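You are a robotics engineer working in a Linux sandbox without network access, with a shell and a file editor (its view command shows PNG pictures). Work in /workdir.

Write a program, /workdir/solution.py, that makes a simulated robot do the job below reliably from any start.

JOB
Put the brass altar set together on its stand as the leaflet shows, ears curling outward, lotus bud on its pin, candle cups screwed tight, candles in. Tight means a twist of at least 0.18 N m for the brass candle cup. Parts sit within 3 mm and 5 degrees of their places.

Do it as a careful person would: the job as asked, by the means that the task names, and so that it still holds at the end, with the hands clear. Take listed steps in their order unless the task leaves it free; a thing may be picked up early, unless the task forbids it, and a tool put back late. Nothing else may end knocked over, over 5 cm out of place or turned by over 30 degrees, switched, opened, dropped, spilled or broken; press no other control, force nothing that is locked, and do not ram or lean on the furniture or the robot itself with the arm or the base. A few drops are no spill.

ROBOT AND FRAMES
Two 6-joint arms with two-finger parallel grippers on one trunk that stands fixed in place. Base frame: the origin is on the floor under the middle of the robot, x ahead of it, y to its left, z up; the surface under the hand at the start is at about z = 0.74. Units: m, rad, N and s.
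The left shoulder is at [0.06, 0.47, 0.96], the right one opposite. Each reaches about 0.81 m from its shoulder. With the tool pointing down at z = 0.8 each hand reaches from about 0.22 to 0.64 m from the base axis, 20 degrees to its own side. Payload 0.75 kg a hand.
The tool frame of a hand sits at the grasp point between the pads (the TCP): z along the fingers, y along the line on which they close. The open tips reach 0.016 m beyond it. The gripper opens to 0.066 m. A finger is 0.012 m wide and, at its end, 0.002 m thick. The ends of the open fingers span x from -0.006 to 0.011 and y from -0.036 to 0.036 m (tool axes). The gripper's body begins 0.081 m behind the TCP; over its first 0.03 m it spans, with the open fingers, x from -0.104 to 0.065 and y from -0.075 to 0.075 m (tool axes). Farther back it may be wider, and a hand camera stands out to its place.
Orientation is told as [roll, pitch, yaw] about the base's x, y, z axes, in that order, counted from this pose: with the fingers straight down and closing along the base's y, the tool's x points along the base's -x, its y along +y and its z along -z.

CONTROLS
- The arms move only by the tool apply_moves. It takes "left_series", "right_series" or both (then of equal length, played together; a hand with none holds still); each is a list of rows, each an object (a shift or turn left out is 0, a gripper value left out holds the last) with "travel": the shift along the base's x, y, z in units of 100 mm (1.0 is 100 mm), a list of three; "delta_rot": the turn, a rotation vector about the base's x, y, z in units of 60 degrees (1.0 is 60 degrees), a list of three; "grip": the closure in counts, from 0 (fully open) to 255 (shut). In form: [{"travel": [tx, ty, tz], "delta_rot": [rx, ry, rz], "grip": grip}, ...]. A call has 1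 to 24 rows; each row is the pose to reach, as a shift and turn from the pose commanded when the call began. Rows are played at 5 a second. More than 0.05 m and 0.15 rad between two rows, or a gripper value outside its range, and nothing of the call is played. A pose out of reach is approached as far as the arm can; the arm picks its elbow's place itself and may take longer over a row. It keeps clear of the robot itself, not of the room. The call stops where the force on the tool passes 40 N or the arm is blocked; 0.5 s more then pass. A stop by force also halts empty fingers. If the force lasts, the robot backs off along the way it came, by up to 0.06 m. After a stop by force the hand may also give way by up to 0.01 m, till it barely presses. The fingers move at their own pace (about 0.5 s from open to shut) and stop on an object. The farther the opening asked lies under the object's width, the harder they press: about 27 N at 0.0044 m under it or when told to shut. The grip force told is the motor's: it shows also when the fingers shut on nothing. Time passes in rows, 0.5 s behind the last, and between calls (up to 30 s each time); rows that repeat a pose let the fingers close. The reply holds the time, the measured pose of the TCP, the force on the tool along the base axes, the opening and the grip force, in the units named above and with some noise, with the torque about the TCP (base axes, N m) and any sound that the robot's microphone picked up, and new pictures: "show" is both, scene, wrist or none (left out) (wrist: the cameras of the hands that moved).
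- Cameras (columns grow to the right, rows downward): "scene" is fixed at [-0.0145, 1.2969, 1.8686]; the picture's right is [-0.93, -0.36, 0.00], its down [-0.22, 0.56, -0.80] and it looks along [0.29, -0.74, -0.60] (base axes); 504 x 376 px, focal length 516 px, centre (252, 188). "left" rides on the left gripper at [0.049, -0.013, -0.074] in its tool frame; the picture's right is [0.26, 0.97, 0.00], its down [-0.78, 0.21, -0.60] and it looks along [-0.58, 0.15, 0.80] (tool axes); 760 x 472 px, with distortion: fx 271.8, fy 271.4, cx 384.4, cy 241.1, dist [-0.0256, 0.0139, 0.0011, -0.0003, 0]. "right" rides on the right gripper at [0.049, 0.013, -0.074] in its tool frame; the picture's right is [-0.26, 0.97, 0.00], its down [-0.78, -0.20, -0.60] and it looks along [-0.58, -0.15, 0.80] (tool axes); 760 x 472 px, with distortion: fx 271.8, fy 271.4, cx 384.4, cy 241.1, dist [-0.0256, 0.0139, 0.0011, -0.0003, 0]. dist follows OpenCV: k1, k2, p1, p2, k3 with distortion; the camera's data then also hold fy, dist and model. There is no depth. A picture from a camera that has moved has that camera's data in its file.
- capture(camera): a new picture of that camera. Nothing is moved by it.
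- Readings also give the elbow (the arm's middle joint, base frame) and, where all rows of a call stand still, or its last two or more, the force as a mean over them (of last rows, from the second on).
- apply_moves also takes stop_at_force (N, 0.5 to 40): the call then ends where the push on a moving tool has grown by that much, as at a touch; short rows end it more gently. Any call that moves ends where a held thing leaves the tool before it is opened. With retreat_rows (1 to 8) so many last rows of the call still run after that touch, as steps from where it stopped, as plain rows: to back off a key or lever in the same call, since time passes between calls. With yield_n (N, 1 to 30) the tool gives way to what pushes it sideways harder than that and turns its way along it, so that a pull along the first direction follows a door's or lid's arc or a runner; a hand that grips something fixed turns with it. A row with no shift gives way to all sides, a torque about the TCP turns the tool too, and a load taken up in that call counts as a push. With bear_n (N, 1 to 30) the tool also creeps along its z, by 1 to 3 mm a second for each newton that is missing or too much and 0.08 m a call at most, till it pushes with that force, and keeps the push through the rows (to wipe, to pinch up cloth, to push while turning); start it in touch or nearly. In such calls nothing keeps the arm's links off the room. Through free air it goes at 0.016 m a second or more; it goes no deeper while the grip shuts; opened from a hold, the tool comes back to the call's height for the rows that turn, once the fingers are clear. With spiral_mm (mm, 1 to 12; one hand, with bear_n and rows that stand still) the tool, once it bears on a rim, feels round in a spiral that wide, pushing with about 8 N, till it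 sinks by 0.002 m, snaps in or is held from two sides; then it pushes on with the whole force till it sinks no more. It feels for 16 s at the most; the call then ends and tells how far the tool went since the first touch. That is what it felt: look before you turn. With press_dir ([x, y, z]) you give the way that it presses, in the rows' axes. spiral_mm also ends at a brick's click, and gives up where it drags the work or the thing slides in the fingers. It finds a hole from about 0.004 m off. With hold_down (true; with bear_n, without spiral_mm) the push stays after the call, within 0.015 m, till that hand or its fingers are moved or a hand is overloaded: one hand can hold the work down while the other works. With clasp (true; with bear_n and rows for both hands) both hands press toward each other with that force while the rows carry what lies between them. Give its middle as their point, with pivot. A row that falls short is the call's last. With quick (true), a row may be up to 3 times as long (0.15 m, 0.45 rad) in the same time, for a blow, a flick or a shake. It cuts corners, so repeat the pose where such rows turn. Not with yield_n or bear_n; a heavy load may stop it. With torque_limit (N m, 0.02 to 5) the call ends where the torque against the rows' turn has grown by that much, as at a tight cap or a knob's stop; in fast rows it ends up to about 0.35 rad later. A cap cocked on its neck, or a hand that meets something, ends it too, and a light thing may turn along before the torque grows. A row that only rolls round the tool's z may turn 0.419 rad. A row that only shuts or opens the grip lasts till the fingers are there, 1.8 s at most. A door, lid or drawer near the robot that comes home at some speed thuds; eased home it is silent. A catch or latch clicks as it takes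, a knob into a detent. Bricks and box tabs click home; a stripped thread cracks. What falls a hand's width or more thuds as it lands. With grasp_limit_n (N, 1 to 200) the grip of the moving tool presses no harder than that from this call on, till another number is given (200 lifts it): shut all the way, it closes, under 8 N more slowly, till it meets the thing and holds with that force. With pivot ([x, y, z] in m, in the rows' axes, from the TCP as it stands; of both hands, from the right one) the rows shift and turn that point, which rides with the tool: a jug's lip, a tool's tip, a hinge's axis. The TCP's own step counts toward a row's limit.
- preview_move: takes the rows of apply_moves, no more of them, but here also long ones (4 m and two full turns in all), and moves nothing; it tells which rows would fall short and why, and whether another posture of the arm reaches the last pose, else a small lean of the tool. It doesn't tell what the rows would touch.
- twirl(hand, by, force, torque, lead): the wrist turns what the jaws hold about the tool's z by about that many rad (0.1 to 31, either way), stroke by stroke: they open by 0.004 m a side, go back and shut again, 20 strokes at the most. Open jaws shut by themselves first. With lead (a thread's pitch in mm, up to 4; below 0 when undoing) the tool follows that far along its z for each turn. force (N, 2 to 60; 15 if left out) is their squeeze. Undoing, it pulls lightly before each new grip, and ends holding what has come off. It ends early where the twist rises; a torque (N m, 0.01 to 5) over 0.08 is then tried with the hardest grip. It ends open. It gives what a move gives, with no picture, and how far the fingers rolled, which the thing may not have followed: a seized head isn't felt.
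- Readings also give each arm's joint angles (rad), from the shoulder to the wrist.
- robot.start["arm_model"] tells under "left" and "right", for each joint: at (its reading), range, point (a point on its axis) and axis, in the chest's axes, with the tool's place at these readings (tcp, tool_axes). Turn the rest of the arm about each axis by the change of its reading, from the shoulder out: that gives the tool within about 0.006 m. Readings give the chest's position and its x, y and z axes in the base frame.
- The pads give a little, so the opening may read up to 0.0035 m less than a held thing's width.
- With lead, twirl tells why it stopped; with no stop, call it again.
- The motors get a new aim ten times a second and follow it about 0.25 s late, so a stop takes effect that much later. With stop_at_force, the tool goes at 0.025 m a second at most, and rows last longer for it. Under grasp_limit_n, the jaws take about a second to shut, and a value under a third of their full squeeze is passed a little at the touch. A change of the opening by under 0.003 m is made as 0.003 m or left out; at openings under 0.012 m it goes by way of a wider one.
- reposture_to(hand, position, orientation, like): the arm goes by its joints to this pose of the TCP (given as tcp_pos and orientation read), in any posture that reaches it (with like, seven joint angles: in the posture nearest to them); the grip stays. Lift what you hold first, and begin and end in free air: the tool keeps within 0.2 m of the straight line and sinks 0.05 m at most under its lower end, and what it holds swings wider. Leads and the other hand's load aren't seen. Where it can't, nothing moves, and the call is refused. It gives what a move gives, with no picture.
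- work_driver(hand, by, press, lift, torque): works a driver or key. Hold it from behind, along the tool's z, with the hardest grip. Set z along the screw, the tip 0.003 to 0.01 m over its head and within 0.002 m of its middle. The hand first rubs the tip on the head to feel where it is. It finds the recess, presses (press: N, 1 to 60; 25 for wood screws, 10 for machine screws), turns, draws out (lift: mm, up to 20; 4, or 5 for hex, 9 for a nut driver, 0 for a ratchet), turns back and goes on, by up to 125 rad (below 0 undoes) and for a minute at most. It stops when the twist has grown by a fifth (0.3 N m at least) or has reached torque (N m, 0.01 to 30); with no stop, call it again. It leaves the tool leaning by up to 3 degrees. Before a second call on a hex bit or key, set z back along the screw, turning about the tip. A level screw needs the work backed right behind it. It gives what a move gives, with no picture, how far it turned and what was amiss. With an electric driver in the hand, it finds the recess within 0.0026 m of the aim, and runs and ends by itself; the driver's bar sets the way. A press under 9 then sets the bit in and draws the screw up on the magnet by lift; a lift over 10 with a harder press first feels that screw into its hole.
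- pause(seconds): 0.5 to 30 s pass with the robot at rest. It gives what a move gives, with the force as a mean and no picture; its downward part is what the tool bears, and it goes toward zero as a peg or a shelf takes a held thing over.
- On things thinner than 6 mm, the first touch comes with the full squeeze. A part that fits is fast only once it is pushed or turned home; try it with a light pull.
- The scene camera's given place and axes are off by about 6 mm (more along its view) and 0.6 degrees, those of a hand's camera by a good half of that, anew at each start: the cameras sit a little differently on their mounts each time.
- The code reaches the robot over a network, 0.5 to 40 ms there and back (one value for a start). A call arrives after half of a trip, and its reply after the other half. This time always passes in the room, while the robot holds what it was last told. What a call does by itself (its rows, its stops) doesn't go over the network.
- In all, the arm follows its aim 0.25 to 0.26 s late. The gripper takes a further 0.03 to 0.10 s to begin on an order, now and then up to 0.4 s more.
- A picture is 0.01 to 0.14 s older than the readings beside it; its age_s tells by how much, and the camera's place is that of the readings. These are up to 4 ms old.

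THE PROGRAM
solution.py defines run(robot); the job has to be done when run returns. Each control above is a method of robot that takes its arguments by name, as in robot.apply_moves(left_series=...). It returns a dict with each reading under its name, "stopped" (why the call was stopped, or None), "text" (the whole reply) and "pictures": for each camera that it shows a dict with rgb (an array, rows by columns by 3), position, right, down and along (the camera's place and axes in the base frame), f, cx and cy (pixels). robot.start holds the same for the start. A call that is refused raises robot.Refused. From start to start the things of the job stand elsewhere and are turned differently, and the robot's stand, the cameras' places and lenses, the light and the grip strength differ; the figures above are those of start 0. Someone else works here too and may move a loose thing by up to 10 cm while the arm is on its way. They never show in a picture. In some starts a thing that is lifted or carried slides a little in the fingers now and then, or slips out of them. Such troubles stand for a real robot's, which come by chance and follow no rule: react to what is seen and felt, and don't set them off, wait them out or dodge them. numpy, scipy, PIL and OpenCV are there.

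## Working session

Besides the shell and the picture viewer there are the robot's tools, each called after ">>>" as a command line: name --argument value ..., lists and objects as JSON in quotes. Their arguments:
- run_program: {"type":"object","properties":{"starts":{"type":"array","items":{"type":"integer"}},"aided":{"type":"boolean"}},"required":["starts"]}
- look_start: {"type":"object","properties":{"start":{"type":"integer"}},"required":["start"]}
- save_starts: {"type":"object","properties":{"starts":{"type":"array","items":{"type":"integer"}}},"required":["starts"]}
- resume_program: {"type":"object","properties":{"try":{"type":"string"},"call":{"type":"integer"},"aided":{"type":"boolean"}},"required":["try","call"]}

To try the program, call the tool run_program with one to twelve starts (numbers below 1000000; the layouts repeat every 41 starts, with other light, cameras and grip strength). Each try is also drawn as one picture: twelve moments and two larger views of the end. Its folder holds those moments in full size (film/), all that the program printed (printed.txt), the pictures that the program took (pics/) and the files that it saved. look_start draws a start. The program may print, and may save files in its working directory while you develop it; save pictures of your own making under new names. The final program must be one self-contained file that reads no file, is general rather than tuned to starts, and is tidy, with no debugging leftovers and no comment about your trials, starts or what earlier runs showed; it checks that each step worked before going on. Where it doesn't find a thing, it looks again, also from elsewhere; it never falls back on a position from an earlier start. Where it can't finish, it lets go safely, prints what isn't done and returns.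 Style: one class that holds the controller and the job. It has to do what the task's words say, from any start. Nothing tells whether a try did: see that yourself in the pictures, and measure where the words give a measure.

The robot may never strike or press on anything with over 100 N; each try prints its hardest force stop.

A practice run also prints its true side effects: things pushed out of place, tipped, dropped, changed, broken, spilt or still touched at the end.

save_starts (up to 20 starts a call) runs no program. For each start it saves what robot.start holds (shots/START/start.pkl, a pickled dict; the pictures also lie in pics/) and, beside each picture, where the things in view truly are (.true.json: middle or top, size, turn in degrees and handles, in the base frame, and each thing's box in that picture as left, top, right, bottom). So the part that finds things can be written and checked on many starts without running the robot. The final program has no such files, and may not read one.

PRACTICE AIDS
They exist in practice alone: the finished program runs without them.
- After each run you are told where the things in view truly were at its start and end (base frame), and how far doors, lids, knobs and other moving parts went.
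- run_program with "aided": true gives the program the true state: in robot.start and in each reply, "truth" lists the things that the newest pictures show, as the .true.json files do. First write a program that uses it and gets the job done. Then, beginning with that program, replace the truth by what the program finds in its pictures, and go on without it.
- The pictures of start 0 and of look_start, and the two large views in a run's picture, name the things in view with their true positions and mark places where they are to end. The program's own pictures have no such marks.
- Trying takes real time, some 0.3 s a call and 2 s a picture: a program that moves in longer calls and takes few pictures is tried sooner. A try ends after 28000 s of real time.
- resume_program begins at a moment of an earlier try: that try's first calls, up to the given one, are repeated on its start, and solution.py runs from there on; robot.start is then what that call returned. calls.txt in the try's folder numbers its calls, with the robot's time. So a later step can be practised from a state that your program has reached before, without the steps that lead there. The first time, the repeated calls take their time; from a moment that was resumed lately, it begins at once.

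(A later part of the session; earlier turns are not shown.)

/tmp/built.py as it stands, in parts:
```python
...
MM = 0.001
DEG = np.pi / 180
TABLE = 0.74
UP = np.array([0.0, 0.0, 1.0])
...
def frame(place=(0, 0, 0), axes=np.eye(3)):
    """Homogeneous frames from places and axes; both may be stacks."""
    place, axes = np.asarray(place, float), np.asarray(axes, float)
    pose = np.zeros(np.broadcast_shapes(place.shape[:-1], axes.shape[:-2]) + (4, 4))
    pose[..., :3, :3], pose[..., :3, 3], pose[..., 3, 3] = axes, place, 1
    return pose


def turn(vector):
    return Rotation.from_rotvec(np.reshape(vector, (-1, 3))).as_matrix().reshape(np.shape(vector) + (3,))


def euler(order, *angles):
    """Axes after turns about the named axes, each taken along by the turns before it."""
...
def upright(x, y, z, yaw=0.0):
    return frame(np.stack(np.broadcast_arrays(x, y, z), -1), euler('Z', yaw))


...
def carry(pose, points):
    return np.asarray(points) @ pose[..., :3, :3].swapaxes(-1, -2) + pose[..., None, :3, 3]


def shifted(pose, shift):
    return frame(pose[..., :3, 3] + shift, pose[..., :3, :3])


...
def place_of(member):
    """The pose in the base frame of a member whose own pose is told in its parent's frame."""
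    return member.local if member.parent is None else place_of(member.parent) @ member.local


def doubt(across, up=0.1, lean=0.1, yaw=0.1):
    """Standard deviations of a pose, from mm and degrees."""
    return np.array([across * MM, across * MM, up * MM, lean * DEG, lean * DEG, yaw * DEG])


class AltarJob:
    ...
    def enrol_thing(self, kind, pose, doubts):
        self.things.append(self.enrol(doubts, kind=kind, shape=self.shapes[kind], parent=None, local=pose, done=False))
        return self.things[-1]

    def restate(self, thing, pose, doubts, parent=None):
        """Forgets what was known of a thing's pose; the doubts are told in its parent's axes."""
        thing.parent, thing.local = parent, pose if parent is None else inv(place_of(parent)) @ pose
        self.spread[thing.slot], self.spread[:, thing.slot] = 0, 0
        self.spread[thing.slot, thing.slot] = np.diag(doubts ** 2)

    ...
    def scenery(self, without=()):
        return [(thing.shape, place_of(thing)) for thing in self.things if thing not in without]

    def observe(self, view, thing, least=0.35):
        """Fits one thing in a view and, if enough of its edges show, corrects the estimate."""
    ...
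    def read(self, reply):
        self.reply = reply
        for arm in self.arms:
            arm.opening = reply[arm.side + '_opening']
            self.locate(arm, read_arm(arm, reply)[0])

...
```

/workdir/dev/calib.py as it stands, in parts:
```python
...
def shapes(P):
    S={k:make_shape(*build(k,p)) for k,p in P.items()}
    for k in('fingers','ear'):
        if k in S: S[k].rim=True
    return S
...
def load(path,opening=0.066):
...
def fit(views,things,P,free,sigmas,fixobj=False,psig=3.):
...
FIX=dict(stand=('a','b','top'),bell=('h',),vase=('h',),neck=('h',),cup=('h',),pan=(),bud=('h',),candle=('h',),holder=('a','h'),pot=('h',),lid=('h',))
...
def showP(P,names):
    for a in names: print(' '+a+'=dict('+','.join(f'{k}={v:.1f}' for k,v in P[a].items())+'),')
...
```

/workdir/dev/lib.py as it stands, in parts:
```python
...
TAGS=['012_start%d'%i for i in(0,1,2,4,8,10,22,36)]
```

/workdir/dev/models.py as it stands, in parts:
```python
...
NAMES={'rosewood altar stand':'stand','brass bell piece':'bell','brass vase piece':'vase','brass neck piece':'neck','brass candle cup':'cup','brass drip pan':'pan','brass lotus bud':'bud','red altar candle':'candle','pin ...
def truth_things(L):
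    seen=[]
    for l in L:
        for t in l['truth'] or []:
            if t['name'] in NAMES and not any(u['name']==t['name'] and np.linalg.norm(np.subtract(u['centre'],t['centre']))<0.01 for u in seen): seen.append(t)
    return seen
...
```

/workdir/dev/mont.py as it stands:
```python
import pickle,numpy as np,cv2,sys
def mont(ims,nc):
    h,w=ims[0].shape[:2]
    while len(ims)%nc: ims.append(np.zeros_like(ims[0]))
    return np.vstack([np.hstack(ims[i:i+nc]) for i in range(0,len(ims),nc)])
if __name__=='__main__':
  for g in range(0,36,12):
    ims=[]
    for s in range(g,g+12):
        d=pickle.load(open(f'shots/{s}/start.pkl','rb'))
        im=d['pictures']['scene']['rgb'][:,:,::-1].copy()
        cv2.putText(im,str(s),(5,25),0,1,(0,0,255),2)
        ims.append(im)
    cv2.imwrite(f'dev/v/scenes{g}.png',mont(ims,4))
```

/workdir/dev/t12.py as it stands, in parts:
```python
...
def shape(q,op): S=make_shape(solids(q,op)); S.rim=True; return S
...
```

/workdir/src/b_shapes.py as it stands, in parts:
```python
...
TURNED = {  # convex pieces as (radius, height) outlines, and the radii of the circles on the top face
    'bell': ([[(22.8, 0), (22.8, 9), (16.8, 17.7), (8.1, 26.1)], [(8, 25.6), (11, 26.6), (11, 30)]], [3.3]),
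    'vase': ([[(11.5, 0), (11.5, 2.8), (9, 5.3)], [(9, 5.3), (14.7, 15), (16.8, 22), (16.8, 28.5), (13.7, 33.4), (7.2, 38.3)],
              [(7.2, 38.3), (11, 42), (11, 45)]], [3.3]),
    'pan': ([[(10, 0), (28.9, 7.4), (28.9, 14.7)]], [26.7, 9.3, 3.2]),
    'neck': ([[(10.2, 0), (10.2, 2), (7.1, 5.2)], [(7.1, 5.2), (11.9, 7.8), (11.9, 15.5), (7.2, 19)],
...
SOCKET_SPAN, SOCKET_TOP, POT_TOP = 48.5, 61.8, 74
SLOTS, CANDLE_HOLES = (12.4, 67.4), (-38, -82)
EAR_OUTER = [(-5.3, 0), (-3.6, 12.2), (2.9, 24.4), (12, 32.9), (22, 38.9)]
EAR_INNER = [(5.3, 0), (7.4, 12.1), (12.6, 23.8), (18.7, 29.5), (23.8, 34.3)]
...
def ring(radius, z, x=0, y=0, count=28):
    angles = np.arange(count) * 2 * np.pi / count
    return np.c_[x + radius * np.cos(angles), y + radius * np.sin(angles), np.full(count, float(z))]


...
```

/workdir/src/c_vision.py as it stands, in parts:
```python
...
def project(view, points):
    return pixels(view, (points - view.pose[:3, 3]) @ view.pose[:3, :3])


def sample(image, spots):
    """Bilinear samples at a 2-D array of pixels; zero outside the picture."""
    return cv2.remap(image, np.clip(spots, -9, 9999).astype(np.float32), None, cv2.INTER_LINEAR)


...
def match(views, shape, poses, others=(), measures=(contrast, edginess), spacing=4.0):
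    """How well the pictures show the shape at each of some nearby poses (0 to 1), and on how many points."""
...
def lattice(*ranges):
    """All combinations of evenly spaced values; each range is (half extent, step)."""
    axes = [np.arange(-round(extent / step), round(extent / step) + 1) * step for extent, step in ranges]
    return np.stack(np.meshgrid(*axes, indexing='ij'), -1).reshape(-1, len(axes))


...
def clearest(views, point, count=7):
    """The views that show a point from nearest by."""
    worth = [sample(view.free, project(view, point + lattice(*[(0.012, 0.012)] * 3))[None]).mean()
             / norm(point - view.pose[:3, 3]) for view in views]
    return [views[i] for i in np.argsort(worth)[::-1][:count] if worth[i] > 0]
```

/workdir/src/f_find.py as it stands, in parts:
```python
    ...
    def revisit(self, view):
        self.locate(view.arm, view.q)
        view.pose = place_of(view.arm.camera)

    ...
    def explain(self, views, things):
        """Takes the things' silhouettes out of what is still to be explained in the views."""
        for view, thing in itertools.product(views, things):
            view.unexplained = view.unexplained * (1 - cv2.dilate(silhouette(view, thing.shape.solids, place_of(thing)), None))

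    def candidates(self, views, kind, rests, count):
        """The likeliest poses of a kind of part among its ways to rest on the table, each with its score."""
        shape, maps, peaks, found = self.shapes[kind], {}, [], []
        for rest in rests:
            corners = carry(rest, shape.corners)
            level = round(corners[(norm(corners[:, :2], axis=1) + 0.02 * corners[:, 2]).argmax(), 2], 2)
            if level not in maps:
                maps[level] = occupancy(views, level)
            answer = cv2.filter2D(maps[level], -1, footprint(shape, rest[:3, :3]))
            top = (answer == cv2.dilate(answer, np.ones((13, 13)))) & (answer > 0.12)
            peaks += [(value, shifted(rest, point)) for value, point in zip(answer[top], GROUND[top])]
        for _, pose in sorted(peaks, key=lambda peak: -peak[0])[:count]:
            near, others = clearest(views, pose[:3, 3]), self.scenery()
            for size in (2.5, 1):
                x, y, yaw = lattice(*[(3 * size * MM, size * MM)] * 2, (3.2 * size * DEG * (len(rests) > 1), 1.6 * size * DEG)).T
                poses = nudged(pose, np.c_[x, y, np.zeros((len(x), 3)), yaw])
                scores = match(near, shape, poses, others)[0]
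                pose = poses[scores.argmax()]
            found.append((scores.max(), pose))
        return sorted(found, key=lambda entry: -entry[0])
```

View /workdir/dev/v/a.png

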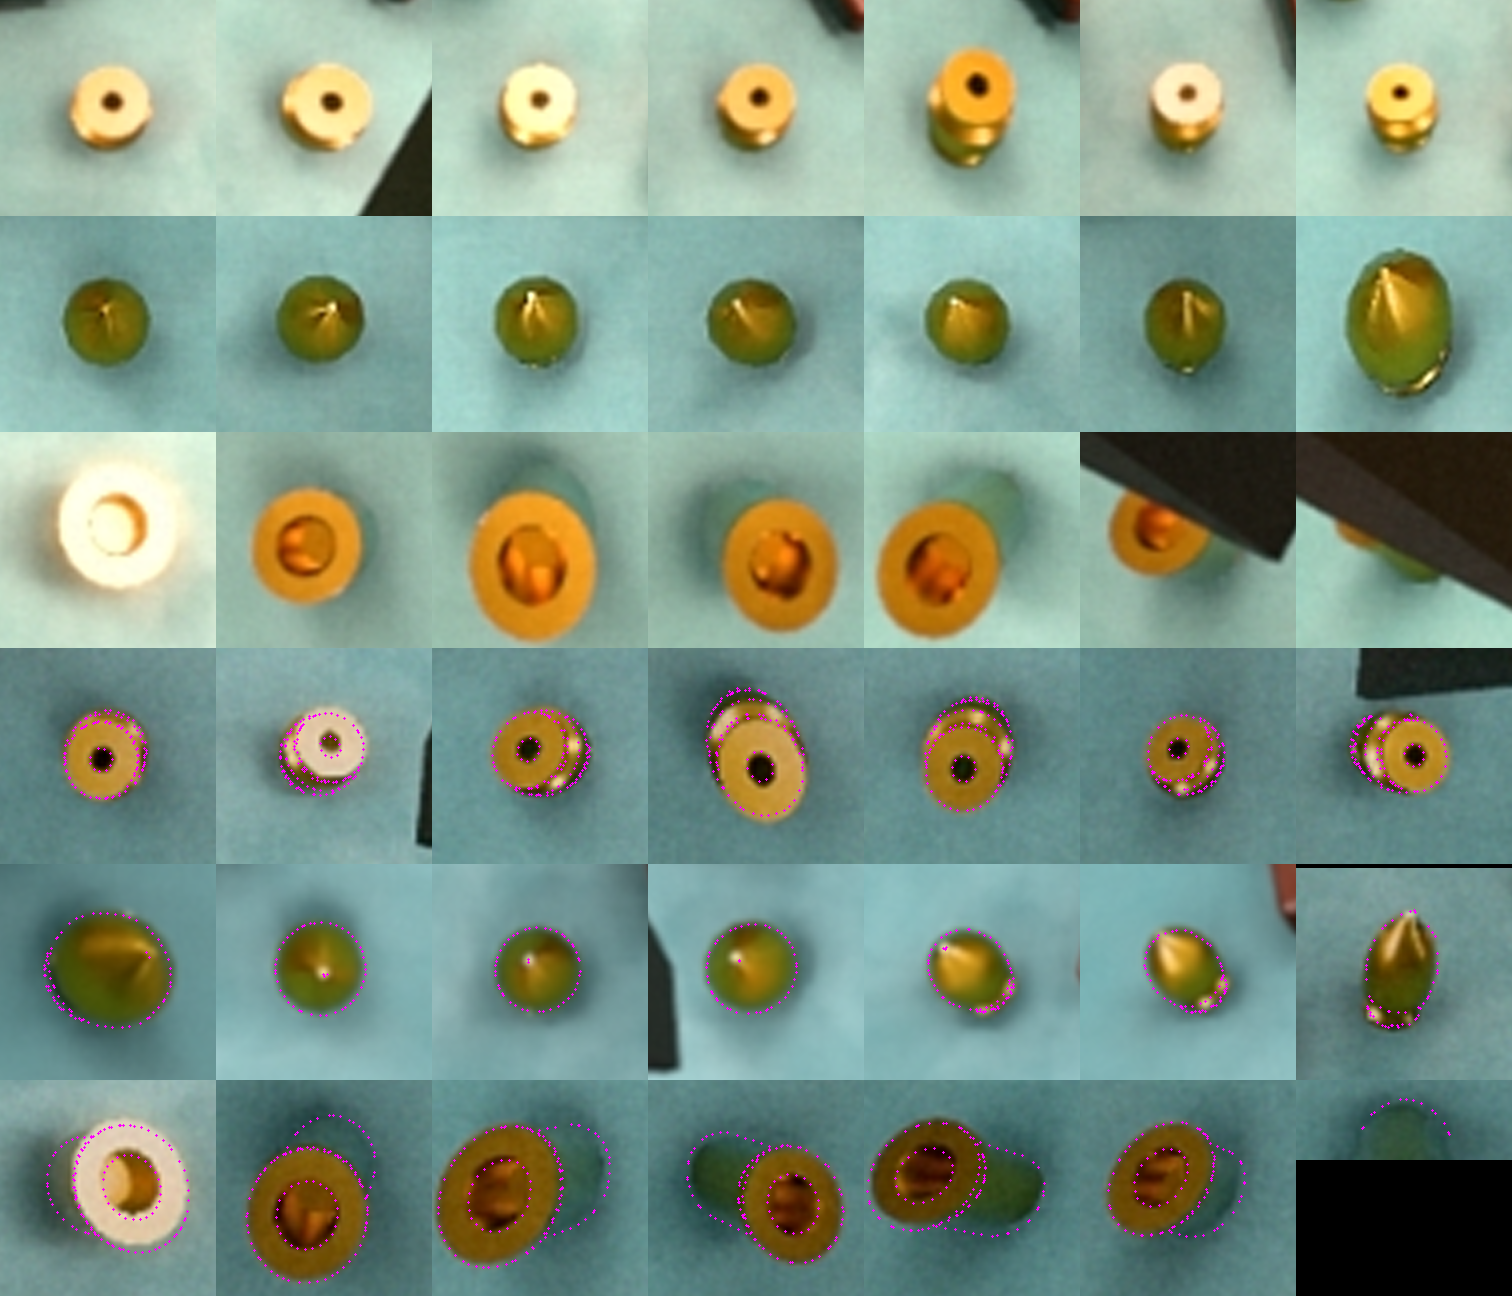

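```bash
cd /workdir/dev; cat >> ../src/c_vision.py <<'E'


def bore_shows(views, shape, pose):
    """How much darker than the face round it the middle of a part's top is (0 to 1)."""
    points = carry(pose, np.vstack([ring(1.2, 0, count=4), ring(6.5, 0, count=8)]) * MM + shape.corners[:, 2].max() * UP)
    spots = [project(view, points)[None] for view in views]
    shades = [sample(view.colours, at)[0].sum(1) for view, at in zip(views, spots) if sample(view.free, at).min() > 0.99]
    return np.median([np.clip(np.median(shade[4:]) - shade[:4].min(), 0, 1) for shade in shades]) if shades else 0.5
E
python3 - <<'E'
s=open('../src/f_find.py').read()
s=s.replace('''            found.append((scores.max(), pose))
        return sorted(found, key=lambda entry: -entry[0])
''','''            bonus = 0.3 * (bore_shows(near, shape, pose) - 0.5) if kind in THREADED and pose[2, 2] > 0.9 else 0
            found.append(Record(kind=kind, pose=pose, score=scores.max() + bonus))
        return found

    def pick_out(self, views, kinds, found):
        """Shares the candidates' places out among the wanted kinds; None for one that doesn't show."""
        places = []
        for entry in sorted(found, key=lambda entry: -entry.score):
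            middle = carry(entry.pose, self.shapes[entry.kind].middle[None])[0, :2]
            place = next((place for place in places if norm(place['middle'] - middle) < 0.022), None)
            if place is None:
                places.append({'middle': middle, entry.kind: entry})
            else:
                place.setdefault(entry.kind, entry)
        scores = np.array([[place[kind].score if kind in place else 0 for place in places] + [0.4] * len(kinds)
                           for kind in kinds])
        return [places[j][kinds[i]] if j < len(places) else None for i, j in zip(*linear_sum_assignment(-scores))]

    def stock_holder(self, views):
        """Turns the holder's model so that its candles fit, and adds them and any ear that stands in it."""
        holder, near = self.holder, clearest(views, self.holder.local[:3, 3], 9)

        def score(kind, pose):
            x, y = lattice(*[(3 * MM, MM)] * 2).T
            return match(near, self.shapes[kind], shifted(pose, np.c_[x, y, 0 * x]), self.scenery(), (edginess,))[0].max()

        holes = [upright(x * MM, 0, CANDLE_SEAT * MM) for x in CANDLE_HOLES]
        holder.local = max([holder.local, holder.local @ upright(0, 0, 0, np.pi)],
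                           key=lambda pose: sum(score('candle', pose @ hole) for hole in holes))
        stock = [('candle', holder.local @ hole) for hole in holes]
        for x in SLOTS:
            poses = [holder.local @ upright(x * MM, 0, HOLDER_TOP * MM, yaw) for yaw in (0, np.pi)]
            scores = [score('ear', pose) for pose in poses]
            print('   slot', x, np.round(scores, 2), [round(score('candle', holder.local @ hole), 2) for hole in holes])
            stock += [('ear', poses[np.argmax(scores)])] * (max(scores) > 0.45)
        for kind, pose in stock:
            self.restate(self.enrol_thing(kind, pose, doubt(1)), pose, doubt(0.7, 0.3, 1.5, 2), holder)

    def find_parts(self, views):
        """Finds the parts that are still missing, the large ones first; tells which don't show."""
        for view in views:
            self.revisit(view)
            view.unexplained = view.free
        self.explain(views, self.things)
        for group in (['holder'], ['pot', 'lid'], ['bud'] + 2 * [*THREADED, 'cup'], ['ear'] * 2):
            kinds, known = list(group), len(self.things)
            for thing in self.things:
                if thing.kind in kinds:
                    kinds.remove(thing.kind)
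            found = [entry for kind in dict.fromkeys(kinds) for entry in self.candidates(views, kind, rests(kind), 14)]
            for entry in filter(None, self.pick_out(views, kinds, found) if kinds else []):
                thing = self.enrol_thing(entry.kind, entry.pose, doubt(3, yaw=3))
                thing.score = entry.score
                if entry.kind == 'holder':
                    self.holder = thing
                    self.stock_holder(views)
            self.explain(views, self.things[known:])

    def refine(self, views):
        for view in views:
            self.revisit(view)
            for thing in sorted(self.things, key=lambda thing: -thing.shape.radius):
                self.observe(view, thing)
''')
open('../src/f_find.py','w').write(s)
s=open('../src/b_shapes.py').read()
s=s.replace('''SLOTS, CANDLE_HOLES = (12.4, 67.4), (-38, -82)
''','''SLOTS, CANDLE_HOLES, CANDLE_SEAT, HOLDER_TOP = (12.4, 67.4), (-38, -82), 4, 20
THREADED = ('bell', 'vase', 'pan', 'neck')
''')
s+='''

def rests(kind):
    """The poses, but for their place, in which a part is laid out on the table."""
    if kind == 'ear':
        ways = frame(8 * MM * UP, euler('X', np.array([90, -90]) * DEG))
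        return (upright(0, 0, TABLE, np.arange(0, 360, 12) * DEG)[:, None] @ ways).reshape(-1, 4, 4)
    return upright(0, 0, TABLE, np.arange(0, 180, 180 if kind in TURNED else 6 if kind == 'holder' else 12) * DEG)
'''
open('../src/b_shapes.py','w').write(s)
E
cat >> lib.py <<'E'
NM=dict(bell='bell',vase='vase',pan='pan',neck='neck',cup='cup',bud='bud',pot='pot',lid='lid',ear='ear',candle='altar candle')
def middle(t):
    c=carry(place_of(t),t.shape.corners); return (c.min(0)+c.max(0))/2 if t.kind!='ear' else carry(place_of(t),t.shape.middle[None])[0]
def compare(job,truth):
    P=[]
    for t in truth:
        k=[k for k,v in NM.items() if v in t['name']]
        c=[x for x in job.things if k and x.kind==k[0]]
        if k: 
            if not c: print('   MISSING',t); continue
            x=min(c,key=lambda x:norm(middle(x)-t['centre'])); P.append((k[0],middle(x)[:2],np.array(t['centre'][:2])))
    A=np.array([p[1] for p in P]); B=np.array([p[2] for p in P]); ok=np.array([p[0]!='ear' for p in P])&(norm(A-B,axis=1)<.02)
    a,b=A[ok].mean(0),B[ok].mean(0); u,v=A[ok]-a,B[ok]-b; th=np.arctan2((u[:,0]*v[:,1]-u[:,1]*v[:,0]).sum(),(u*v).sum()); sc=(norm(v)/norm(u))
    e=((A-a)@euler('Z',th)[:2,:2].T*sc+b-B)*1e3
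    print('   shift',(a-b)*1e3,'turn %.2f scale %.4f'%(np.degrees(th),sc),' '.join('%s%.1f'%(p[0][:2],x) for p,x in zip(P,norm(e,axis=1))))
E
cat > t19.py <<'E'
from lib import *
for tag in TAGS[int(sys.argv[1])::2]:
    job,views,truth=pickle.load(open(f'/tmp/{tag}.pkl','rb')); t=time.time(); print(tag)
    job.find_parts(views); print('  ',len(job.things),' '.join('%s%02d'%(x.kind[:2],100*getattr(x,'score',0)) for x in job.things),time.time()-t); compare(job,truth)
    job.refine(views); compare(job,truth); print('  ',time.time()-t)
    pickle.dump((job,views,truth),open(f'/tmp/{tag}b.pkl','wb'))
E
python3 t19.py 0 > /tmp/o0 2>&1 & python3 t19.py 1 > /tmp/o1 2>&1; wait; cat /tmp/o0 /tmp/o1
```

```text
012_start0
   slot 12.4 [0.09 0.08] [np.float64(0.69), np.float64(0.72)]
Traceback (most recent call last):
  File "/workdir/dev/t19.py", line 4, in <module>
    job.find_parts(views); print('  ',len(job.things),' '.join('%s%02d'%(x.kind[:2],100*getattr(x,'score',0)) for x in job.things),time.time()-t); compare(job,truth)
    ~~~~~~~~~~~~~~^^^^^^^
  File "/tmp/built.py", line 789, in find_parts
    self.stock_holder(views)
    ~~~~~~~~~~~~~~~~~^^^^^^^
  File "/tmp/built.py", line 768, in stock_holder
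    stock += [('ear', poses[np.argmax(scores)])] * (max(scores) > 0.45)
             ~~~~~~~~~~~~~~~~~~~~~~~~~~~~~~~~~~~~^~~~~~~~~~~~~~~~~~~~~~
TypeError: can't multiply sequence by non-int of type 'numpy.bool'
012_start1
   slot 12.4 [0.14 0.08] [np.float64(0.64), np.float64(0.68)]
Traceback (most recent call last):
  File "/workdir/dev/t19.py", line 4, in <module>
    job.find_parts(views); print('  ',len(job.things),' '.join('%s%02d'%(x.kind[:2],100*getattr(x,'score',0)) for x in job.things),time.time()-t); compare(job,truth)
    ~~~~~~~~~~~~~~^^^^^^^
  File "/tmp/built.py", line 789, in find_parts
    self.stock_holder(views)
    ~~~~~~~~~~~~~~~~~^^^^^^^
  File "/tmp/built.py", line 768, in stock_holder
    stock += [('ear', poses[np.argmax(scores)])] * (max(scores) > 0.45)
             ~~~~~~~~~~~~~~~~~~~~~~~~~~~~~~~~~~~~^~~~~~~~~~~~~~~~~~~~~~
TypeError: can't multiply sequence by non-int of type 'numpy.bool'
```

```bash
cd /workdir/dev; python3 - <<'E'
s=open('../src/f_find.py').read()
s=s.replace('''            print('   slot', x, np.round(scores, 2), [round(score('candle', holder.local @ hole), 2) for hole in holes])
            stock += [('ear', poses[np.argmax(scores)])] * (max(scores) > 0.45)
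''','''            print('   slot', x, np.round(scores, 2))
            if max(scores) > 0.4:
                stock.append(('ear', poses[np.argmax(scores)]))
''')
open('../src/f_find.py','w').write(s)
E
python3 t19.py 0 > /tmp/o0 2>&1 & python3 t19.py 1 > /tmp/o1 2>&1; wait; cat /tmp/o0 /tmp/o1 | grep -v "slot 12"
```

```text
012_start0
   slot 67.4 [0.72 0.12]
   19 st00 ho75 ca00 ca00 ea00 po64 li75 bu89 be99 va91 pa92 ne82 cu55 be88 va87 pa87 ne89 cu61 ea78 10.214479923248291
   shift [4.79 1.68] turn -0.68 scale 0.9912 be0.3 va0.4 pa0.7 ne0.6 ca0.2 ea1.4 be0.7 va0.5 pa0.0 ne0.4 ca0.6 ea3.4 po0.9 li0.7 bu0.3 cu1.3 cu0.7
   shift [4.81 1.77] turn -0.66 scale 0.9922 be0.1 va0.2 pa0.3 ne0.7 ca0.1 ea0.8 be0.6 va0.7 pa0.4 ne0.3 ca0.7 ea2.9 po0.5 li0.6 bu0.1 cu1.3 cu0.3
   12.78078007698059
012_start2
   slot 67.4 [0.66 0.15]
   19 st00 ho72 ca00 ca00 ea00 po65 li77 bu84 be102 va92 pa88 ne83 cu69 be86 va89 pa88 ne93 cu58 ea69 10.4904043674469
   shift [-2.39 -2.87] turn 0.89 scale 0.9923 be0.2 va1.1 pa0.7 ne0.2 ca1.7 ea1.3 be1.5 va0.4 pa1.0 ne0.8 ca2.0 ea3.9 po1.3 li0.7 bu1.3 cu0.9
   shift [-2.24 -2.99] turn 0.88 scale 0.9919 be0.3 va0.6 pa0.3 ne0.4 ca0.7 ea0.9 be1.4 va0.3 pa0.9 ne0.3 ca1.1 ea2.8 po0.7 li0.0 bu0.9 cu0.2
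   13.569272756576538
012_start8
   slot 67.4 [0.75 0.13]
   19 st00 ho75 ca00 ca00 ea00 po65 li79 bu84 be94 va88 pa95 ne88 cu67 be93 va98 pa88 ne85 cu68 ea70 10.963167190551758
   shift [ 6.96 -0.73] turn 0.31 scale 0.9894 be1.2 va0.8 pa1.3 ne0.9 ca0.2 ea0.8 be0.5 va1.1 pa0.6 ne0.4 ca0.5 ea2.7 po0.4 li0.3 bu0.3 cu1.8 cu1.4
   shift [ 6.98 -0.71] turn 0.31 scale 0.9905 be1.8 va0.6 pa1.7 ne0.2 ca0.1 ea0.3 be0.2 va0.9 pa0.7 ne0.3 ca0.2 ea0.1 po1.0 li0.2 bu0.2 cu2.1 cu1.4
   13.997255325317383
012_start22
   slot 67.4 [0.73 0.12]
   19 st00 ho72 ca00 ca00 ea00 po64 li73 bu81 be97 va93 pa93 ne85 cu67 be92 va78 pa88 ne75 cu63 ea64 10.794067144393921
   shift [ 2.56 -5.19] turn 0.71 scale 0.9897 be0.3 va0.3 pa1.4 ne0.3 ca0.5 ea0.7 be0.7 va1.1 pa1.1 ne0.5 ca0.7 ea3.0 po1.5 li0.7 bu0.2 cu1.4 cu0.5
   shift [ 2.5  -5.16] turn 0.71 scale 0.9913 be1.0 va0.6 pa0.9 ne0.4 ca1.0 ea0.4 be0.6 va0.3 pa0.8 ne0.5 ca0.9 ea1.5 po1.1 li0.2 bu1.0 cu1.1 cu0.4
   13.883683681488037
012_start1
   slot 67.4 [0.73 0.12]
   19 st00 ho70 ca00 ca00 ea00 po55 li76 bu84 be94 va93 pa87 ne87 cu67 be87 va93 pa84 ne82 cu67 ea60 9.610645294189453
   shift [-3.06 -5.79] turn 0.83 scale 0.9902 be0.8 va1.1 pa0.7 ne0.3 ca0.4 ea1.2 be0.4 va0.7 pa1.1 ne1.0 ca0.6 ea3.0 po0.6 li0.6 bu0.8 cu0.1
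   shift [-3.06 -5.66] turn 0.85 scale 0.9912 be1.3 va0.9 pa1.2 ne0.5 ca0.1 ea1.0 be1.1 va0.6 pa0.3 ne0.8 ca0.9 ea1.3 po0.7 li0.4 bu0.6 cu0.8
   12.308921098709106
012_start4
   slot 67.4 [0.77 0.14]
   19 st00 ho76 ca00 ca00 ea00 po60 li75 bu86 be97 va90 pa95 ne89 cu67 be92 va86 pa86 ne84 cu64 ea82 10.399279356002808
   shift [ 9.62 -4.5 ] turn 0.98 scale 0.9929 be0.3 va0.7 pa0.3 ne0.6 ca1.5 ea0.6 be0.7 va0.7 pa1.6 ne0.4 ca1.3 po0.7 li0.1 bu1.1 cu0.1 cu0.8 ea3.7
   shift [ 9.67 -4.53] turn 0.97 scale 0.9926 be0.9 va0.5 pa0.8 ne0.3 ca0.5 ea0.1 be0.5 va0.6 pa0.4 ne0.5 ca0.4 po0.3 li0.7 bu0.8 cu0.5 cu0.1 ea1.3
   13.514152765274048
012_start10
   slot 67.4 [0.7  0.12]
   19 st00 ho71 ca00 ca00 ea00 po59 li76 bu78 be87 va90 pa91 ne81 cu52 be95 va92 pa83 ne88 cu64 ea63 11.191548109054565
   shift [ 7.88 -1.53] turn 0.07 scale 0.9878 be1.3 va0.8 pa1.2 ne0.8 ca0.3 ea0.7 be1.6 va1.2 pa1.4 ne0.9 ca0.8 ea4.2 po1.4 li0.4 bu1.8 cu1.7 cu0.6
   shift [ 7.86 -1.52] turn 0.07 scale 0.9896 be0.9 va0.6 pa0.9 ne0.7 ca0.0 ea0.5 be1.2 va0.7 pa1.2 ne0.3 ca0.6 ea4.2 po0.5 li0.4 bu0.7 cu1.2 cu0.7
   14.219913244247437
012_start36
   slot 67.4 [0.73 0.17]
   19 st00 ho73 ca00 ca00 ea00 po65 li71 bu81 be99 va93 pa88 ne81 cu67 be94 va91 pa87 ne89 cu63 ea70 11.122356414794922
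   shift [ 4.32 -1.31] turn 0.31 scale 0.9908 be0.9 va0.9 pa0.3 ne0.6 ca0.7 ea0.9 be0.3 va0.7 pa1.1 ne0.6 ca1.3 ea2.8 po0.6 li0.3 bu0.5 cu1.0 cu1.5
   shift [ 4.27 -1.3 ] turn 0.30 scale 0.9932 be0.5 va0.6 pa1.3 ne0.3 ca0.4 ea0.8 be0.4 va0.5 pa0.1 ne0.3 ca0.8 ea0.3 po0.4 li0.1 bu0.4 cu1.3 cu0.5
   14.12943983078003
```

```bash
cd /workdir/dev; cat models.py | cut -c1-330; sed -n 41,44p vis.py; python3 -c "
import pickle;from calib import *
v,t,P=pickle.load(open('cal1.pkl','rb'));showP(P,P)"
```

```text
from vis import *
P0=dict(
 stand=dict(a=185,b=65,z0=4,z1=20,rod=130,fr=32,fr2=26,fz0=22,fz=28,rr=3,top=161,pa=47,pb=38,pz=23,qa=42,qb=33,qz=31,ha=27,hb=16,hr=5.3),
 bell=dict(r0=23,z0=8,r1=17,z1=18,r2=8,z2=26,r3=10,z3=27,h=30,hole=3.4),
 vase=dict(r0=11.5,z0=2.5,r1=8,z1=6,r2=14,z2=14,r3=17,z3=22,z4=28,r5=13,z5=35,r6=8,z6=39,r7=11,z7=43,h=45,hole=3.4),
 neck=dict(r0=10,z0=3,r1=7,z1=5,r2=12,z2=9,z3=16,r4=7,z4=20,r5=10,z5=21.5,h=24,hole=3.4),
 cup=dict(r0=10,z0=4,r1=12,z1=6,z2=29,r3=14.5,z3=32.5,h=34,hole=7.2),
 pan=dict(r0=10,r1=29,z1=7,z2=15,ri=27,zf=8,rh=9,h=15,hole=3.4),
 bud=dict(r0=9,z0=2,r1=7,z1=4,r2=12,z2=10,r3=13.5,z3=17,r4=11,z4=25,r5=6,z5=32,h=37),
 candle=dict(r=6.5,z1=53,r2=2.5,z2=58,h=63),
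 holder=dict(a=100,b=22,h=20,s0=38,s1=82,sa=4,sb=7,c0=-38,c1=-82),
)
def build(name,p):
    p=NS(**p)
    if name=='stand':
        S=[block([(p.a,p.b,p.z0),(p.a,p.b,p.z1)]),block([(p.pa,p.pb,p.z1),(p.pa,p.pb,p.pz)]),block([(p.qa,p.qb,p.pz),(p.qa,p.qb,p.qz)])]
        for x in(-p.rod,p.rod): S+=[lathe([(p.fr,p.z1),(p.fr,p.fz0),(p.fr2,p.fz)],x),lathe([(p.rr,p.fz),(p.rr,p.top)],x,n=16)]
        return S,[ring(p.hr,p.qz,i*p.ha,j*p.hb,16) for i in(-1,1) for j in(-1,1)]
    if name=='bell': return [lathe([(p.r0,0),(p.r0,p.z0),(p.r1,p.z1),(p.r2,p.z2)]),lathe([(p.r2-.5,p.z2-.5),(p.r3,p.z3),(p.r3,p.h)])],[ring(p.hole,p.h,n=16)]
    if name=='vase': return [lathe([(p.r0,0),(p.r0,p.z0),(p.r1,p.z1)]),lathe([(p.r1,p.z1),(p.r2,p.z2),(p.r3,p.z3),(p.r3,p.z4),(p.r5,p.z5),(p.r6,p.z6)]),lathe([(p.r6,p.z6),(p.r7,p.z7),(p.r7,p.h)])],[ring(p.hole,p.h,n=16)]
    if name=='neck': return [lathe([(p.r0,0),(p.r0,p.z0),(p.r1,p.z1)]),lathe([(p.r1,p.z1),(p.r2,p.z2),(p.r2,p.z3),(p.r4,p.z4)]),lathe([(p.r4,p.z4),(p.r5,p.z5),(p.r5,p.h)])],[ring(p.hole,p.h,n=16)]
    if name=='cup': return [lathe([(p.r0,0),(p.r0,p.z1)]),lathe([(p.r0,p.z0),(p.r1,p.z1),(p.r1,p.z2)]),lathe([(p.r1,p.z2),(p.r3,p.z3),(p.r3,p.h)])],[ring(p.hole,p.h,n=20)]
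    if name=='pan': return [lathe([(p.r0,0),(p.r1,p.z1),(p.r1,p.z2)],n=40)],[ring(p.ri,p.z2,n=40),ring(p.rh,max(p.h,p.z2-.1)),ring(p.hole,max(p.h,p.z2-.1),n=16)]
    if name=='bud': return [lathe([(p.r0,0),(p.r0,p.z0),(p.r1,p.z1)]),lathe([(p.r1,p.z1),(p.r2,p.z2),(p.r3,p.z3),(p.r4,p.z4),(p.r5,p.z5),(.5,p.h)])],[]
    if name=='candle': return [lathe([(p.r,0),(p.r,p.z1),(p.r2,p.z2)],n=20)],[]
    if name=='holder': return [block([(p.a,p.b,0),(p.a,p.b,p.h)])],[rect(p.sa,p.sb,p.h,x) for x in(p.s0,p.s1)]
NAMES={'rosewood altar stand':'stand','brass bell piece':'bell','brass vase piece':'vase','brass neck piece':'neck','brass candle cup':'cup','brass drip pan':'pan','brass lotus bud':'bud','red altar candle':'candle','pine holder':'holder','brass censer pot':'pot','brass censer lid':'lid','brass censer ear':'ear'}
def truth_things(L):
    seen=[]
    for l in L:
        for t in l['truth'] or []:
            if t['name'] in NAMES and not any(u['name']==t['name'] and np.linalg.norm(np.subtract(u['centre'],t['centre']))<0.01 for u in seen): seen.append(t)
    return seen
PF=dict(s=0.11,y0=0,zt=17,xa=0,xb=9,tt=1.5,xp=3,zp=1,xw=-17,zw=-50,xf=-22.5,xk=21,zk=-35,xwk=14,zwk=-35,tk=17,tf=17,zfk=-32,tb=20,xr=25.5,zr=-47,xr2=24.5,zr2=-42,xr3=24,zr3=-52,zs=-53.5,xs=19.5,xs2=-20)
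def finger_solids(p):
    p=NS(**p)
    def pt(x,z,t=0): return [x,p.y0+p.s*(p.zt-z)+t,z]
    def lerp(z,z0,x0,z1,x1): return x0+(x1-x0)*(z-z0)/(z1-z0)
    def slab(pts): return np.array([pt(x,z) for x,z,t in pts]+[pt(x,z,t) for x,z,t in pts])
    far=slab([(p.xa,p.zt,p.tt),(p.xp,p.zp,lerp(p.zp,p.zt,p.tt,p.zfk,p.tf)),(lerp(p.zfk,p.zp,p.xp,p.zw,p.xw),p.zfk,p.tf),(p.xw,p.zw,p.tb),(p.xf,p.zw,p.tb)])
    near=slab([(p.xa,p.zt,p.tt),(p.xb,p.zt,p.tt),(p.xk,p.zk,p.tk),(p.xwk,p.zwk,p.tk)])
    heel=slab([(p.xk,p.zk,p.tk),(p.xwk,p.zwk,p.tk),(p.xr2,p.zr2,p.tb),(p.xr,p.zr,p.tb),(p.xr3,p.zr3,p.tb),(p.xs,p.zs,p.tb)])
    root=slab([(p.xf,p.zw,p.tb),(p.xs,p.zw,p.tb),(p.xs,-81,p.tb),(p.xs2,-81,p.tb)])
    return [far,near,heel,root]
PN=dict(
 pot=dict(h=74,a=40,b=26,ia=35,ib=21,wa=39,wb=25,zr=71,z1=44,z0=26,la=38,lb=26,ba=35,bb=22,sa=57,sb=10,sz0=44,sz=62,hx0=44,hx1=53,hy=7.5,lx=28,ly=16,lr0=4,lr1=7),
 lid=dict(h=50,a=40,b=27,c=4,z0=5,z1=8,a2=30,b2=19,z2=20,a3=14,b3=11,z3=28,kr=10.5,kz=39,pr=3,pz=47,ua=34,ub=20),
 ear=dict(w=8,tw=6.8,tx=3.8,tl=11.5,tl2=14,tc=1,s0=5.3,ox1=-3.5,oz1=12,ix1=7,iz1=12,ox2=3.5,oz2=24,ix2=13,iz2=23,ox3=12.5,oz3=32,ix3=19.5,iz3=29,ox4=22.5,oz4=38,ix4=24.5,iz4=33.5,kx=26.5,kz=39.5,kr=4.8))
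def octo(a,b,c,z): return np.array([[i*x,j*y,z] for x,y in((a,b-c),(a-c,b)) for i in(-1,1) for j in(-1,1)],float)
def prism(pts,w): return np.array([[x,y,z] for x,z in pts for y in(-w,w)],float)
_b=build
def build(name,q):
    p=NS(**q)
    if name=='fingers':
        S=finger_solids(q); return [(s+[0,33,0])*[1,m,1] for m in(1,-1) for s in S],[]
    if name=='stand':
        S=[np.vstack([octo(p.a-d,p.b-d,1.5,z) for d,z in((0.9,p.z0),(0,p.z0+2),(0,p.z1-3),(0.4,p.z1-1.5),(1.5,p.z1-.4),(3,p.z1))]),block([(p.pa,p.pb,p.z1),(p.pa,p.pb,p.pz)]),block([(p.qa,p.qb,p.pz),(p.qa,p.qb,p.qz)])]
        for x in(-p.rod,p.rod): S+=[lathe([(p.fr,p.z1),(p.fr,p.fz0),(p.fr2,p.fz)],x,n=40),lathe([(p.rr,p.fz),(p.rr,p.top)],x,n=16)]
        return S,[ring(p.hr,p.qz,i*p.ha,j*p.hb,16) for i in(-1,1) for j in(-1,1)]
    if name=='pot':
        S=[block([(p.a,p.b,p.zr),(p.a,p.b,p.h)]),block([(p.wa,p.wb,p.z1),(p.wa,p.wb,p.zr)]),np.vstack([octo(p.ba,p.bb,4,p.z0),octo(p.la,p.lb,4,p.z0+10),octo(p.la,p.lb,4,p.z1)])]
        S+=[block([((p.sa-38)/2,p.sb,p.sz0),((p.sa-38)/2,p.sb,p.sz)],i*(p.sa+38)/2) for i in(-1,1)]
        S+=[lathe([(p.lr0,0),(p.lr1,p.z0)],i*p.lx,j*p.ly,12) for i in(-1,1) for j in(-1,1)]
        return S,[rect(p.ia,p.ib,p.h)]+[rect((p.hx1-p.hx0)/2,p.hy,p.sz,i*(p.hx0+p.hx1)/2) for i in(-1,1)]
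    if name=='lid':
        return [block([(p.ua,p.ub,0),(p.ua,p.ub,p.z0)]),np.vstack([octo(p.a,p.b,p.c,p.z0),octo(p.a,p.b,p.c,p.z1),octo(p.a2,p.b2,2,p.z2),octo(p.a3,p.b3,2,p.z3)]),lathe([(p.kr,p.z3-2),(p.kr,p.kz)]),lathe([(p.pr,p.kz),(p.pr,p.pz),(p.pr/2,p.h)],n=12)],[]
    if name=='ear':
        o=[(-p.s0,0),(p.ox1,p.oz1),(p.ox2,p.oz2),(p.ox3,p.oz3),(p.ox4,p.oz4)]; i=[(p.s0,0),(p.ix1,p.iz1),(p.ix2,p.iz2),(p.ix3,p.iz3),(p.ix4,p.iz4)]
        S=[block([(p.tx-p.tc,p.tw-p.tc,-p.tl2),(p.tx,p.tw,-p.tl),(p.tx,p.tw,0)])]+[prism(o[k:k+2]+i[k:k+2],p.w) for k in range(4)]
        return S+[prism(ring(p.kr,0,p.kx,p.kz,16)[:,:2],p.w)],[]
    return _b(name,q)
def make_view(pic):
    R=np.array([pic['right'],pic['down'],pic['along']],float).T; R=Rot.from_matrix(R).as_matrix()
    return NS(rgb=pic['rgb'],T=frame(pic['position'],R),f=np.array([pic['f'],pic.get('fy',pic['f'])]),c=np.array([pic['cx'],pic['cy']]),dist=np.array(pic.get('dist',np.zeros(5)),float),
              log=cv2.GaussianBlur(np.log(pic['rgb'].astype(np.float32)+25),(0,0),0.7),free=np.ones(pic['rgb'].shape[:2],bool))
 stand=dict(a=185.0,b=64.9,z0=8.4,z1=24.4,rod=135.3,fr=34.0,fr2=26.3,fz0=29.6,fz=36.0,rr=2.9,top=161.0,pa=51.0,pb=38.1,pz=28.4,qa=46.1,qb=32.1,qz=38.6,ha=28.1,hb=16.1,hr=5.7),
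 bell=dict(r0=22.6,z0=9.0,r1=16.6,z1=17.7,r2=8.1,z2=26.1,r3=11.0,z3=26.6,h=30.0,hole=3.2),
 vase=dict(r0=11.5,z0=2.8,r1=9.2,z1=5.3,r2=14.5,z2=15.0,r3=16.2,z3=22.1,z4=28.7,r5=13.7,z5=33.4,r6=7.2,z6=38.3,r7=10.9,z7=44.9,h=45.0,hole=3.3),
 neck=dict(r0=10.0,z0=1.8,r1=7.1,z1=5.2,r2=11.7,z2=7.8,z3=15.5,r4=7.2,z4=19.0,r5=10.4,z5=21.0,h=24.0,hole=3.0),
 cup=dict(r0=10.2,z0=0.1,r1=11.6,z1=1.3,z2=32.7,r3=15.6,z3=33.9,h=34.0,hole=8.0),
 pan=dict(r0=10.0,r1=28.8,z1=7.4,z2=14.6,ri=26.7,zf=8.0,rh=9.3,h=15.0,hole=3.1),
 bud=dict(r0=10.4,z0=0.2,r1=7.5,z1=3.4,r2=12.0,z2=8.2,r3=12.9,z3=16.3,r4=11.1,z4=24.6,r5=5.5,z5=31.9,h=37.0),
 candle=dict(r=6.5,z1=57.4,r2=3.0,z2=63.0,h=63.0),
 holder=dict(a=100.0,b=22.0,h=20.0,s0=12.4,s1=67.4,sa=4.1,sb=6.7,c0=-38.0,c1=-82.0),
 pot=dict(h=74.0,a=40.0,b=26.0,ia=36.1,ib=22.4,wa=40.0,wb=26.0,zr=74.1,z1=48.7,z0=25.8,la=40.3,lb=28.3,ba=37.0,bb=19.7,sa=57.1,sb=10.6,sz0=44.9,sz=61.8,hx0=44.0,hx1=52.9,hy=6.6,lx=28.1,ly=15.8,lr0=3.6,lr1=7.3),
 lid=dict(h=50.0,a=39.3,b=27.1,c=4.8,z0=6.5,z1=10.1,a2=33.1,b2=20.4,z2=20.2,a3=11.1,b3=11.3,z3=30.4,kr=10.7,kz=39.4,pr=3.0,pz=47.7,ua=34.4,ub=20.0),
 ear=dict(w=8.0,tw=6.2,tx=3.8,tl=11.7,tl2=14.5,tc=1.3,s0=5.3,ox1=-3.6,oz1=12.2,ix1=7.4,iz1=12.1,ox2=2.9,oz2=24.4,ix2=12.6,iz2=23.8,ox3=12.0,oz3=32.9,ix3=18.7,iz3=29.5,ox4=22.0,oz4=38.9,ix4=23.8,iz4=34.3,kx=25.9,kz=38.4,kr=4.8),
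```

```bash
cd /workdir/dev; cat > t21.py <<'E'
import lib,pickle,numpy as np,sys
from calib import *
import calib,models
np.set_printoptions(suppress=True,precision=2,linewidth=170)
cv,ct,P=pickle.load(open('cal1.pkl','rb')); print([t for t in truth_things(pickle.load(open('../runs/005_start0/log.pkl','rb'))) if 'stand' in t['name'] or 'holder' in t['name']])
views=[v for v in cv if v.q[0]/v.q[1]>.45]; things=list(ct)
for k,tag in enumerate(sys.argv[1:]):
    job,vs,truth=pickle.load(open(f'/tmp/012_start{tag}b.pkl','rb')); off=frame([0,3.*(k+1),0]); pairs=[]
    for t in job.things:
        c=[u for u in truth if NAMES.get(u['name'])==t.kind and t.kind!='ear' and np.linalg.norm(lib.middle(t)[:2]-u['centre'][:2])<.02]; t.c=np.array(c[0]['centre'][:2]) if c else None
    A=np.array([lib.middle(t)[:2] for t in job.things if t.c is not None]); B=np.array([t.c for t in job.things if t.c is not None]); a,b=A.mean(0),B.mean(0); u,v=A-a,B-b
    th=np.arctan2((u[:,0]*v[:,1]-u[:,1]*v[:,0]).sum(),(u*v).sum()); sc=np.linalg.norm(v)/np.linalg.norm(u); R=turn([0,0,th])
    def mp(T): return off@frame(R@(T[:3,3]-[*a,.74])*sc+[*b,.74],R@T[:3,:3])
    for t in job.things:
        if t.kind=='ear': continue
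        T=mp(lib.place_of(t)); T[2,3]=.744 if t.kind=='candle' else .74; T0=T.copy()
        if t.c is not None: T0[:2,3]=t.c+off[:2,3]
        things.append(NS(kind=t.kind,T=T,T0=T0,w=np.array([1/(.0003 if t.c is not None else .01)]*2+[1/.0001]+[1/.0005 if t.kind!='candle' else 1/.03]*2+[1/.02])))
    for w in vs:
        job.revisit(w); job.observe(w,job.stand); T=mp(w.pose)
        views.append(NS(rgb=w.rgb,T=T,T0=T.copy(),tool=T.copy(),f=w.focal,c=w.centre,dist=w.lens,log=cv2.GaussianBlur(np.log(w.rgb.astype(np.float32)+25),(0,0),0.7),free=w.free>0,w=[1/.003]*3+[1/.01]*3))
FIX['stand']=('top',); FIX['holder']=('h',)
fit(views,things,P,[],[2,1.5]); fit(views,things,P,['stand','holder','bell','vase','neck','cup','pan','bud','candle','pot','lid'],[1.5,1.2,1,1,.8])
showP(P,P); pickle.dump((views,things,P),open('/tmp/cal2.pkl','wb'))
print(np.round([np.linalg.norm(t.T[:3,3]-t.T0[:3,3])*1e3 for t in things],1))
E
time python3 t21.py 2 8 10
```

```text
[{'name': 'pine holder', 'centre': [0.391, -0.379, 0.75], 'size': [0.2, 0.044, 0.02], 'yaw': -97.0, 'tilt': 0, 'foot_top_z': [0.74, 0.76]}, {'name': 'rosewood altar stand', 'centre': [0.53, -0.04, 0.82], 'size': [0.37, 0.13, 0.161], 'yaw': -90.0, 'tilt': 0, 'foot_top_z': [0.74, 0.901]}]
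2 0.624; 1.5 0.626; 
1.5 0.646; 1.2 0.634; 1 0.625; 1 0.625; 0.8 0.61; 
 stand=dict(a=183.8,b=63.9,z0=7.7,z1=25.2,rod=134.9,fr=33.9,fr2=26.2,fz0=29.7,fz=36.1,rr=2.8,top=161.0,pa=50.7,pb=38.0,pz=28.5,qa=46.1,qb=31.9,qz=38.8,ha=28.0,hb=16.0,hr=5.6),
 bell=dict(r0=22.2,z0=9.2,r1=16.7,z1=17.6,r2=8.2,z2=26.1,r3=11.0,z3=26.8,h=30.0,hole=3.0),
 vase=dict(r0=11.3,z0=0.9,r1=9.3,z1=5.2,r2=14.2,z2=15.4,r3=15.8,z3=23.0,z4=29.7,r5=14.3,z5=32.7,r6=7.2,z6=38.3,r7=11.4,z7=45.3,h=45.0,hole=2.5),
 neck=dict(r0=9.8,z0=2.3,r1=7.1,z1=5.6,r2=11.7,z2=7.9,z3=15.5,r4=7.2,z4=18.6,r5=10.4,z5=21.1,h=24.0,hole=2.9),
 cup=dict(r0=10.2,z0=0.2,r1=11.3,z1=1.2,z2=32.8,r3=15.5,z3=33.8,h=34.0,hole=7.9),
 pan=dict(r0=10.0,r1=28.7,z1=7.4,z2=14.2,ri=26.7,zf=8.0,rh=9.2,h=14.5,hole=3.0),
 bud=dict(r0=9.9,z0=0.1,r1=7.6,z1=3.2,r2=11.4,z2=8.2,r3=12.5,z3=15.7,r4=11.5,z4=23.1,r5=5.5,z5=32.2,h=37.0),
 candle=dict(r=6.3,z1=57.7,r2=3.0,z2=63.3,h=63.0),
 holder=dict(a=100.2,b=22.2,h=20.0,s0=11.9,s1=67.7,sa=3.9,sb=7.4,c0=-38.0,c1=-82.0),
 pot=dict(h=74.0,a=40.1,b=26.8,ia=36.0,ib=22.2,wa=40.0,wb=26.7,zr=74.1,z1=48.2,z0=29.4,la=41.1,lb=28.1,ba=38.6,bb=23.5,sa=56.9,sb=10.8,sz0=45.4,sz=62.2,hx0=44.2,hx1=52.7,hy=6.3,lx=27.9,ly=15.8,lr0=3.1,lr1=8.1),
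 lid=dict(h=50.0,a=38.8,b=26.5,c=4.8,z0=6.6,z1=11.1,a2=32.8,b2=19.7,z2=20.4,a3=10.9,b3=11.1,z3=30.7,kr=10.7,kz=39.1,pr=3.0,pz=48.1,ua=34.0,ub=19.3),
 ear=dict(w=8.0,tw=6.2,tx=3.8,tl=11.7,tl2=14.5,tc=1.3,s0=5.3,ox1=-3.6,oz1=12.2,ix1=7.4,iz1=12.1,ox2=2.9,oz2=24.4,ix2=12.6,iz2=23.8,ox3=12.0,oz3=32.9,ix3=18.7,iz3=29.5,ox4=22.0,oz4=38.9,ix4=23.8,iz4=34.3,kx=25.9,kz=38.4,kr=4.8),
[0.5 0.5 0.6 0.6 0.2 0.5 0.6 0.1 0.3 0.3 0.6 0.5 0.3 0.3 0.4 0.4 0.1 1.5 1.6 0.1 1.1 0.1 0.2 0.2 0.2 0.4 0.3 0.3 0.3 0.1 0.5 0.5 0.4 0.3 0.1 0.3 0.2 0.3 0.1 0.  0.2 0.3
 0.3 0.3 0.  1.  0.3 0.4 0.6 0.3 0.3 0.1 0.3 0.9 1.4 0.1 0.1 0.1 0.5 0.3 0.3 0.1 0.3 0.2 0.3 0.4 0.2 0.7 0.2 0.3]
real	0m36.002s
user	0m48.142s
sys	0m0.993s
```

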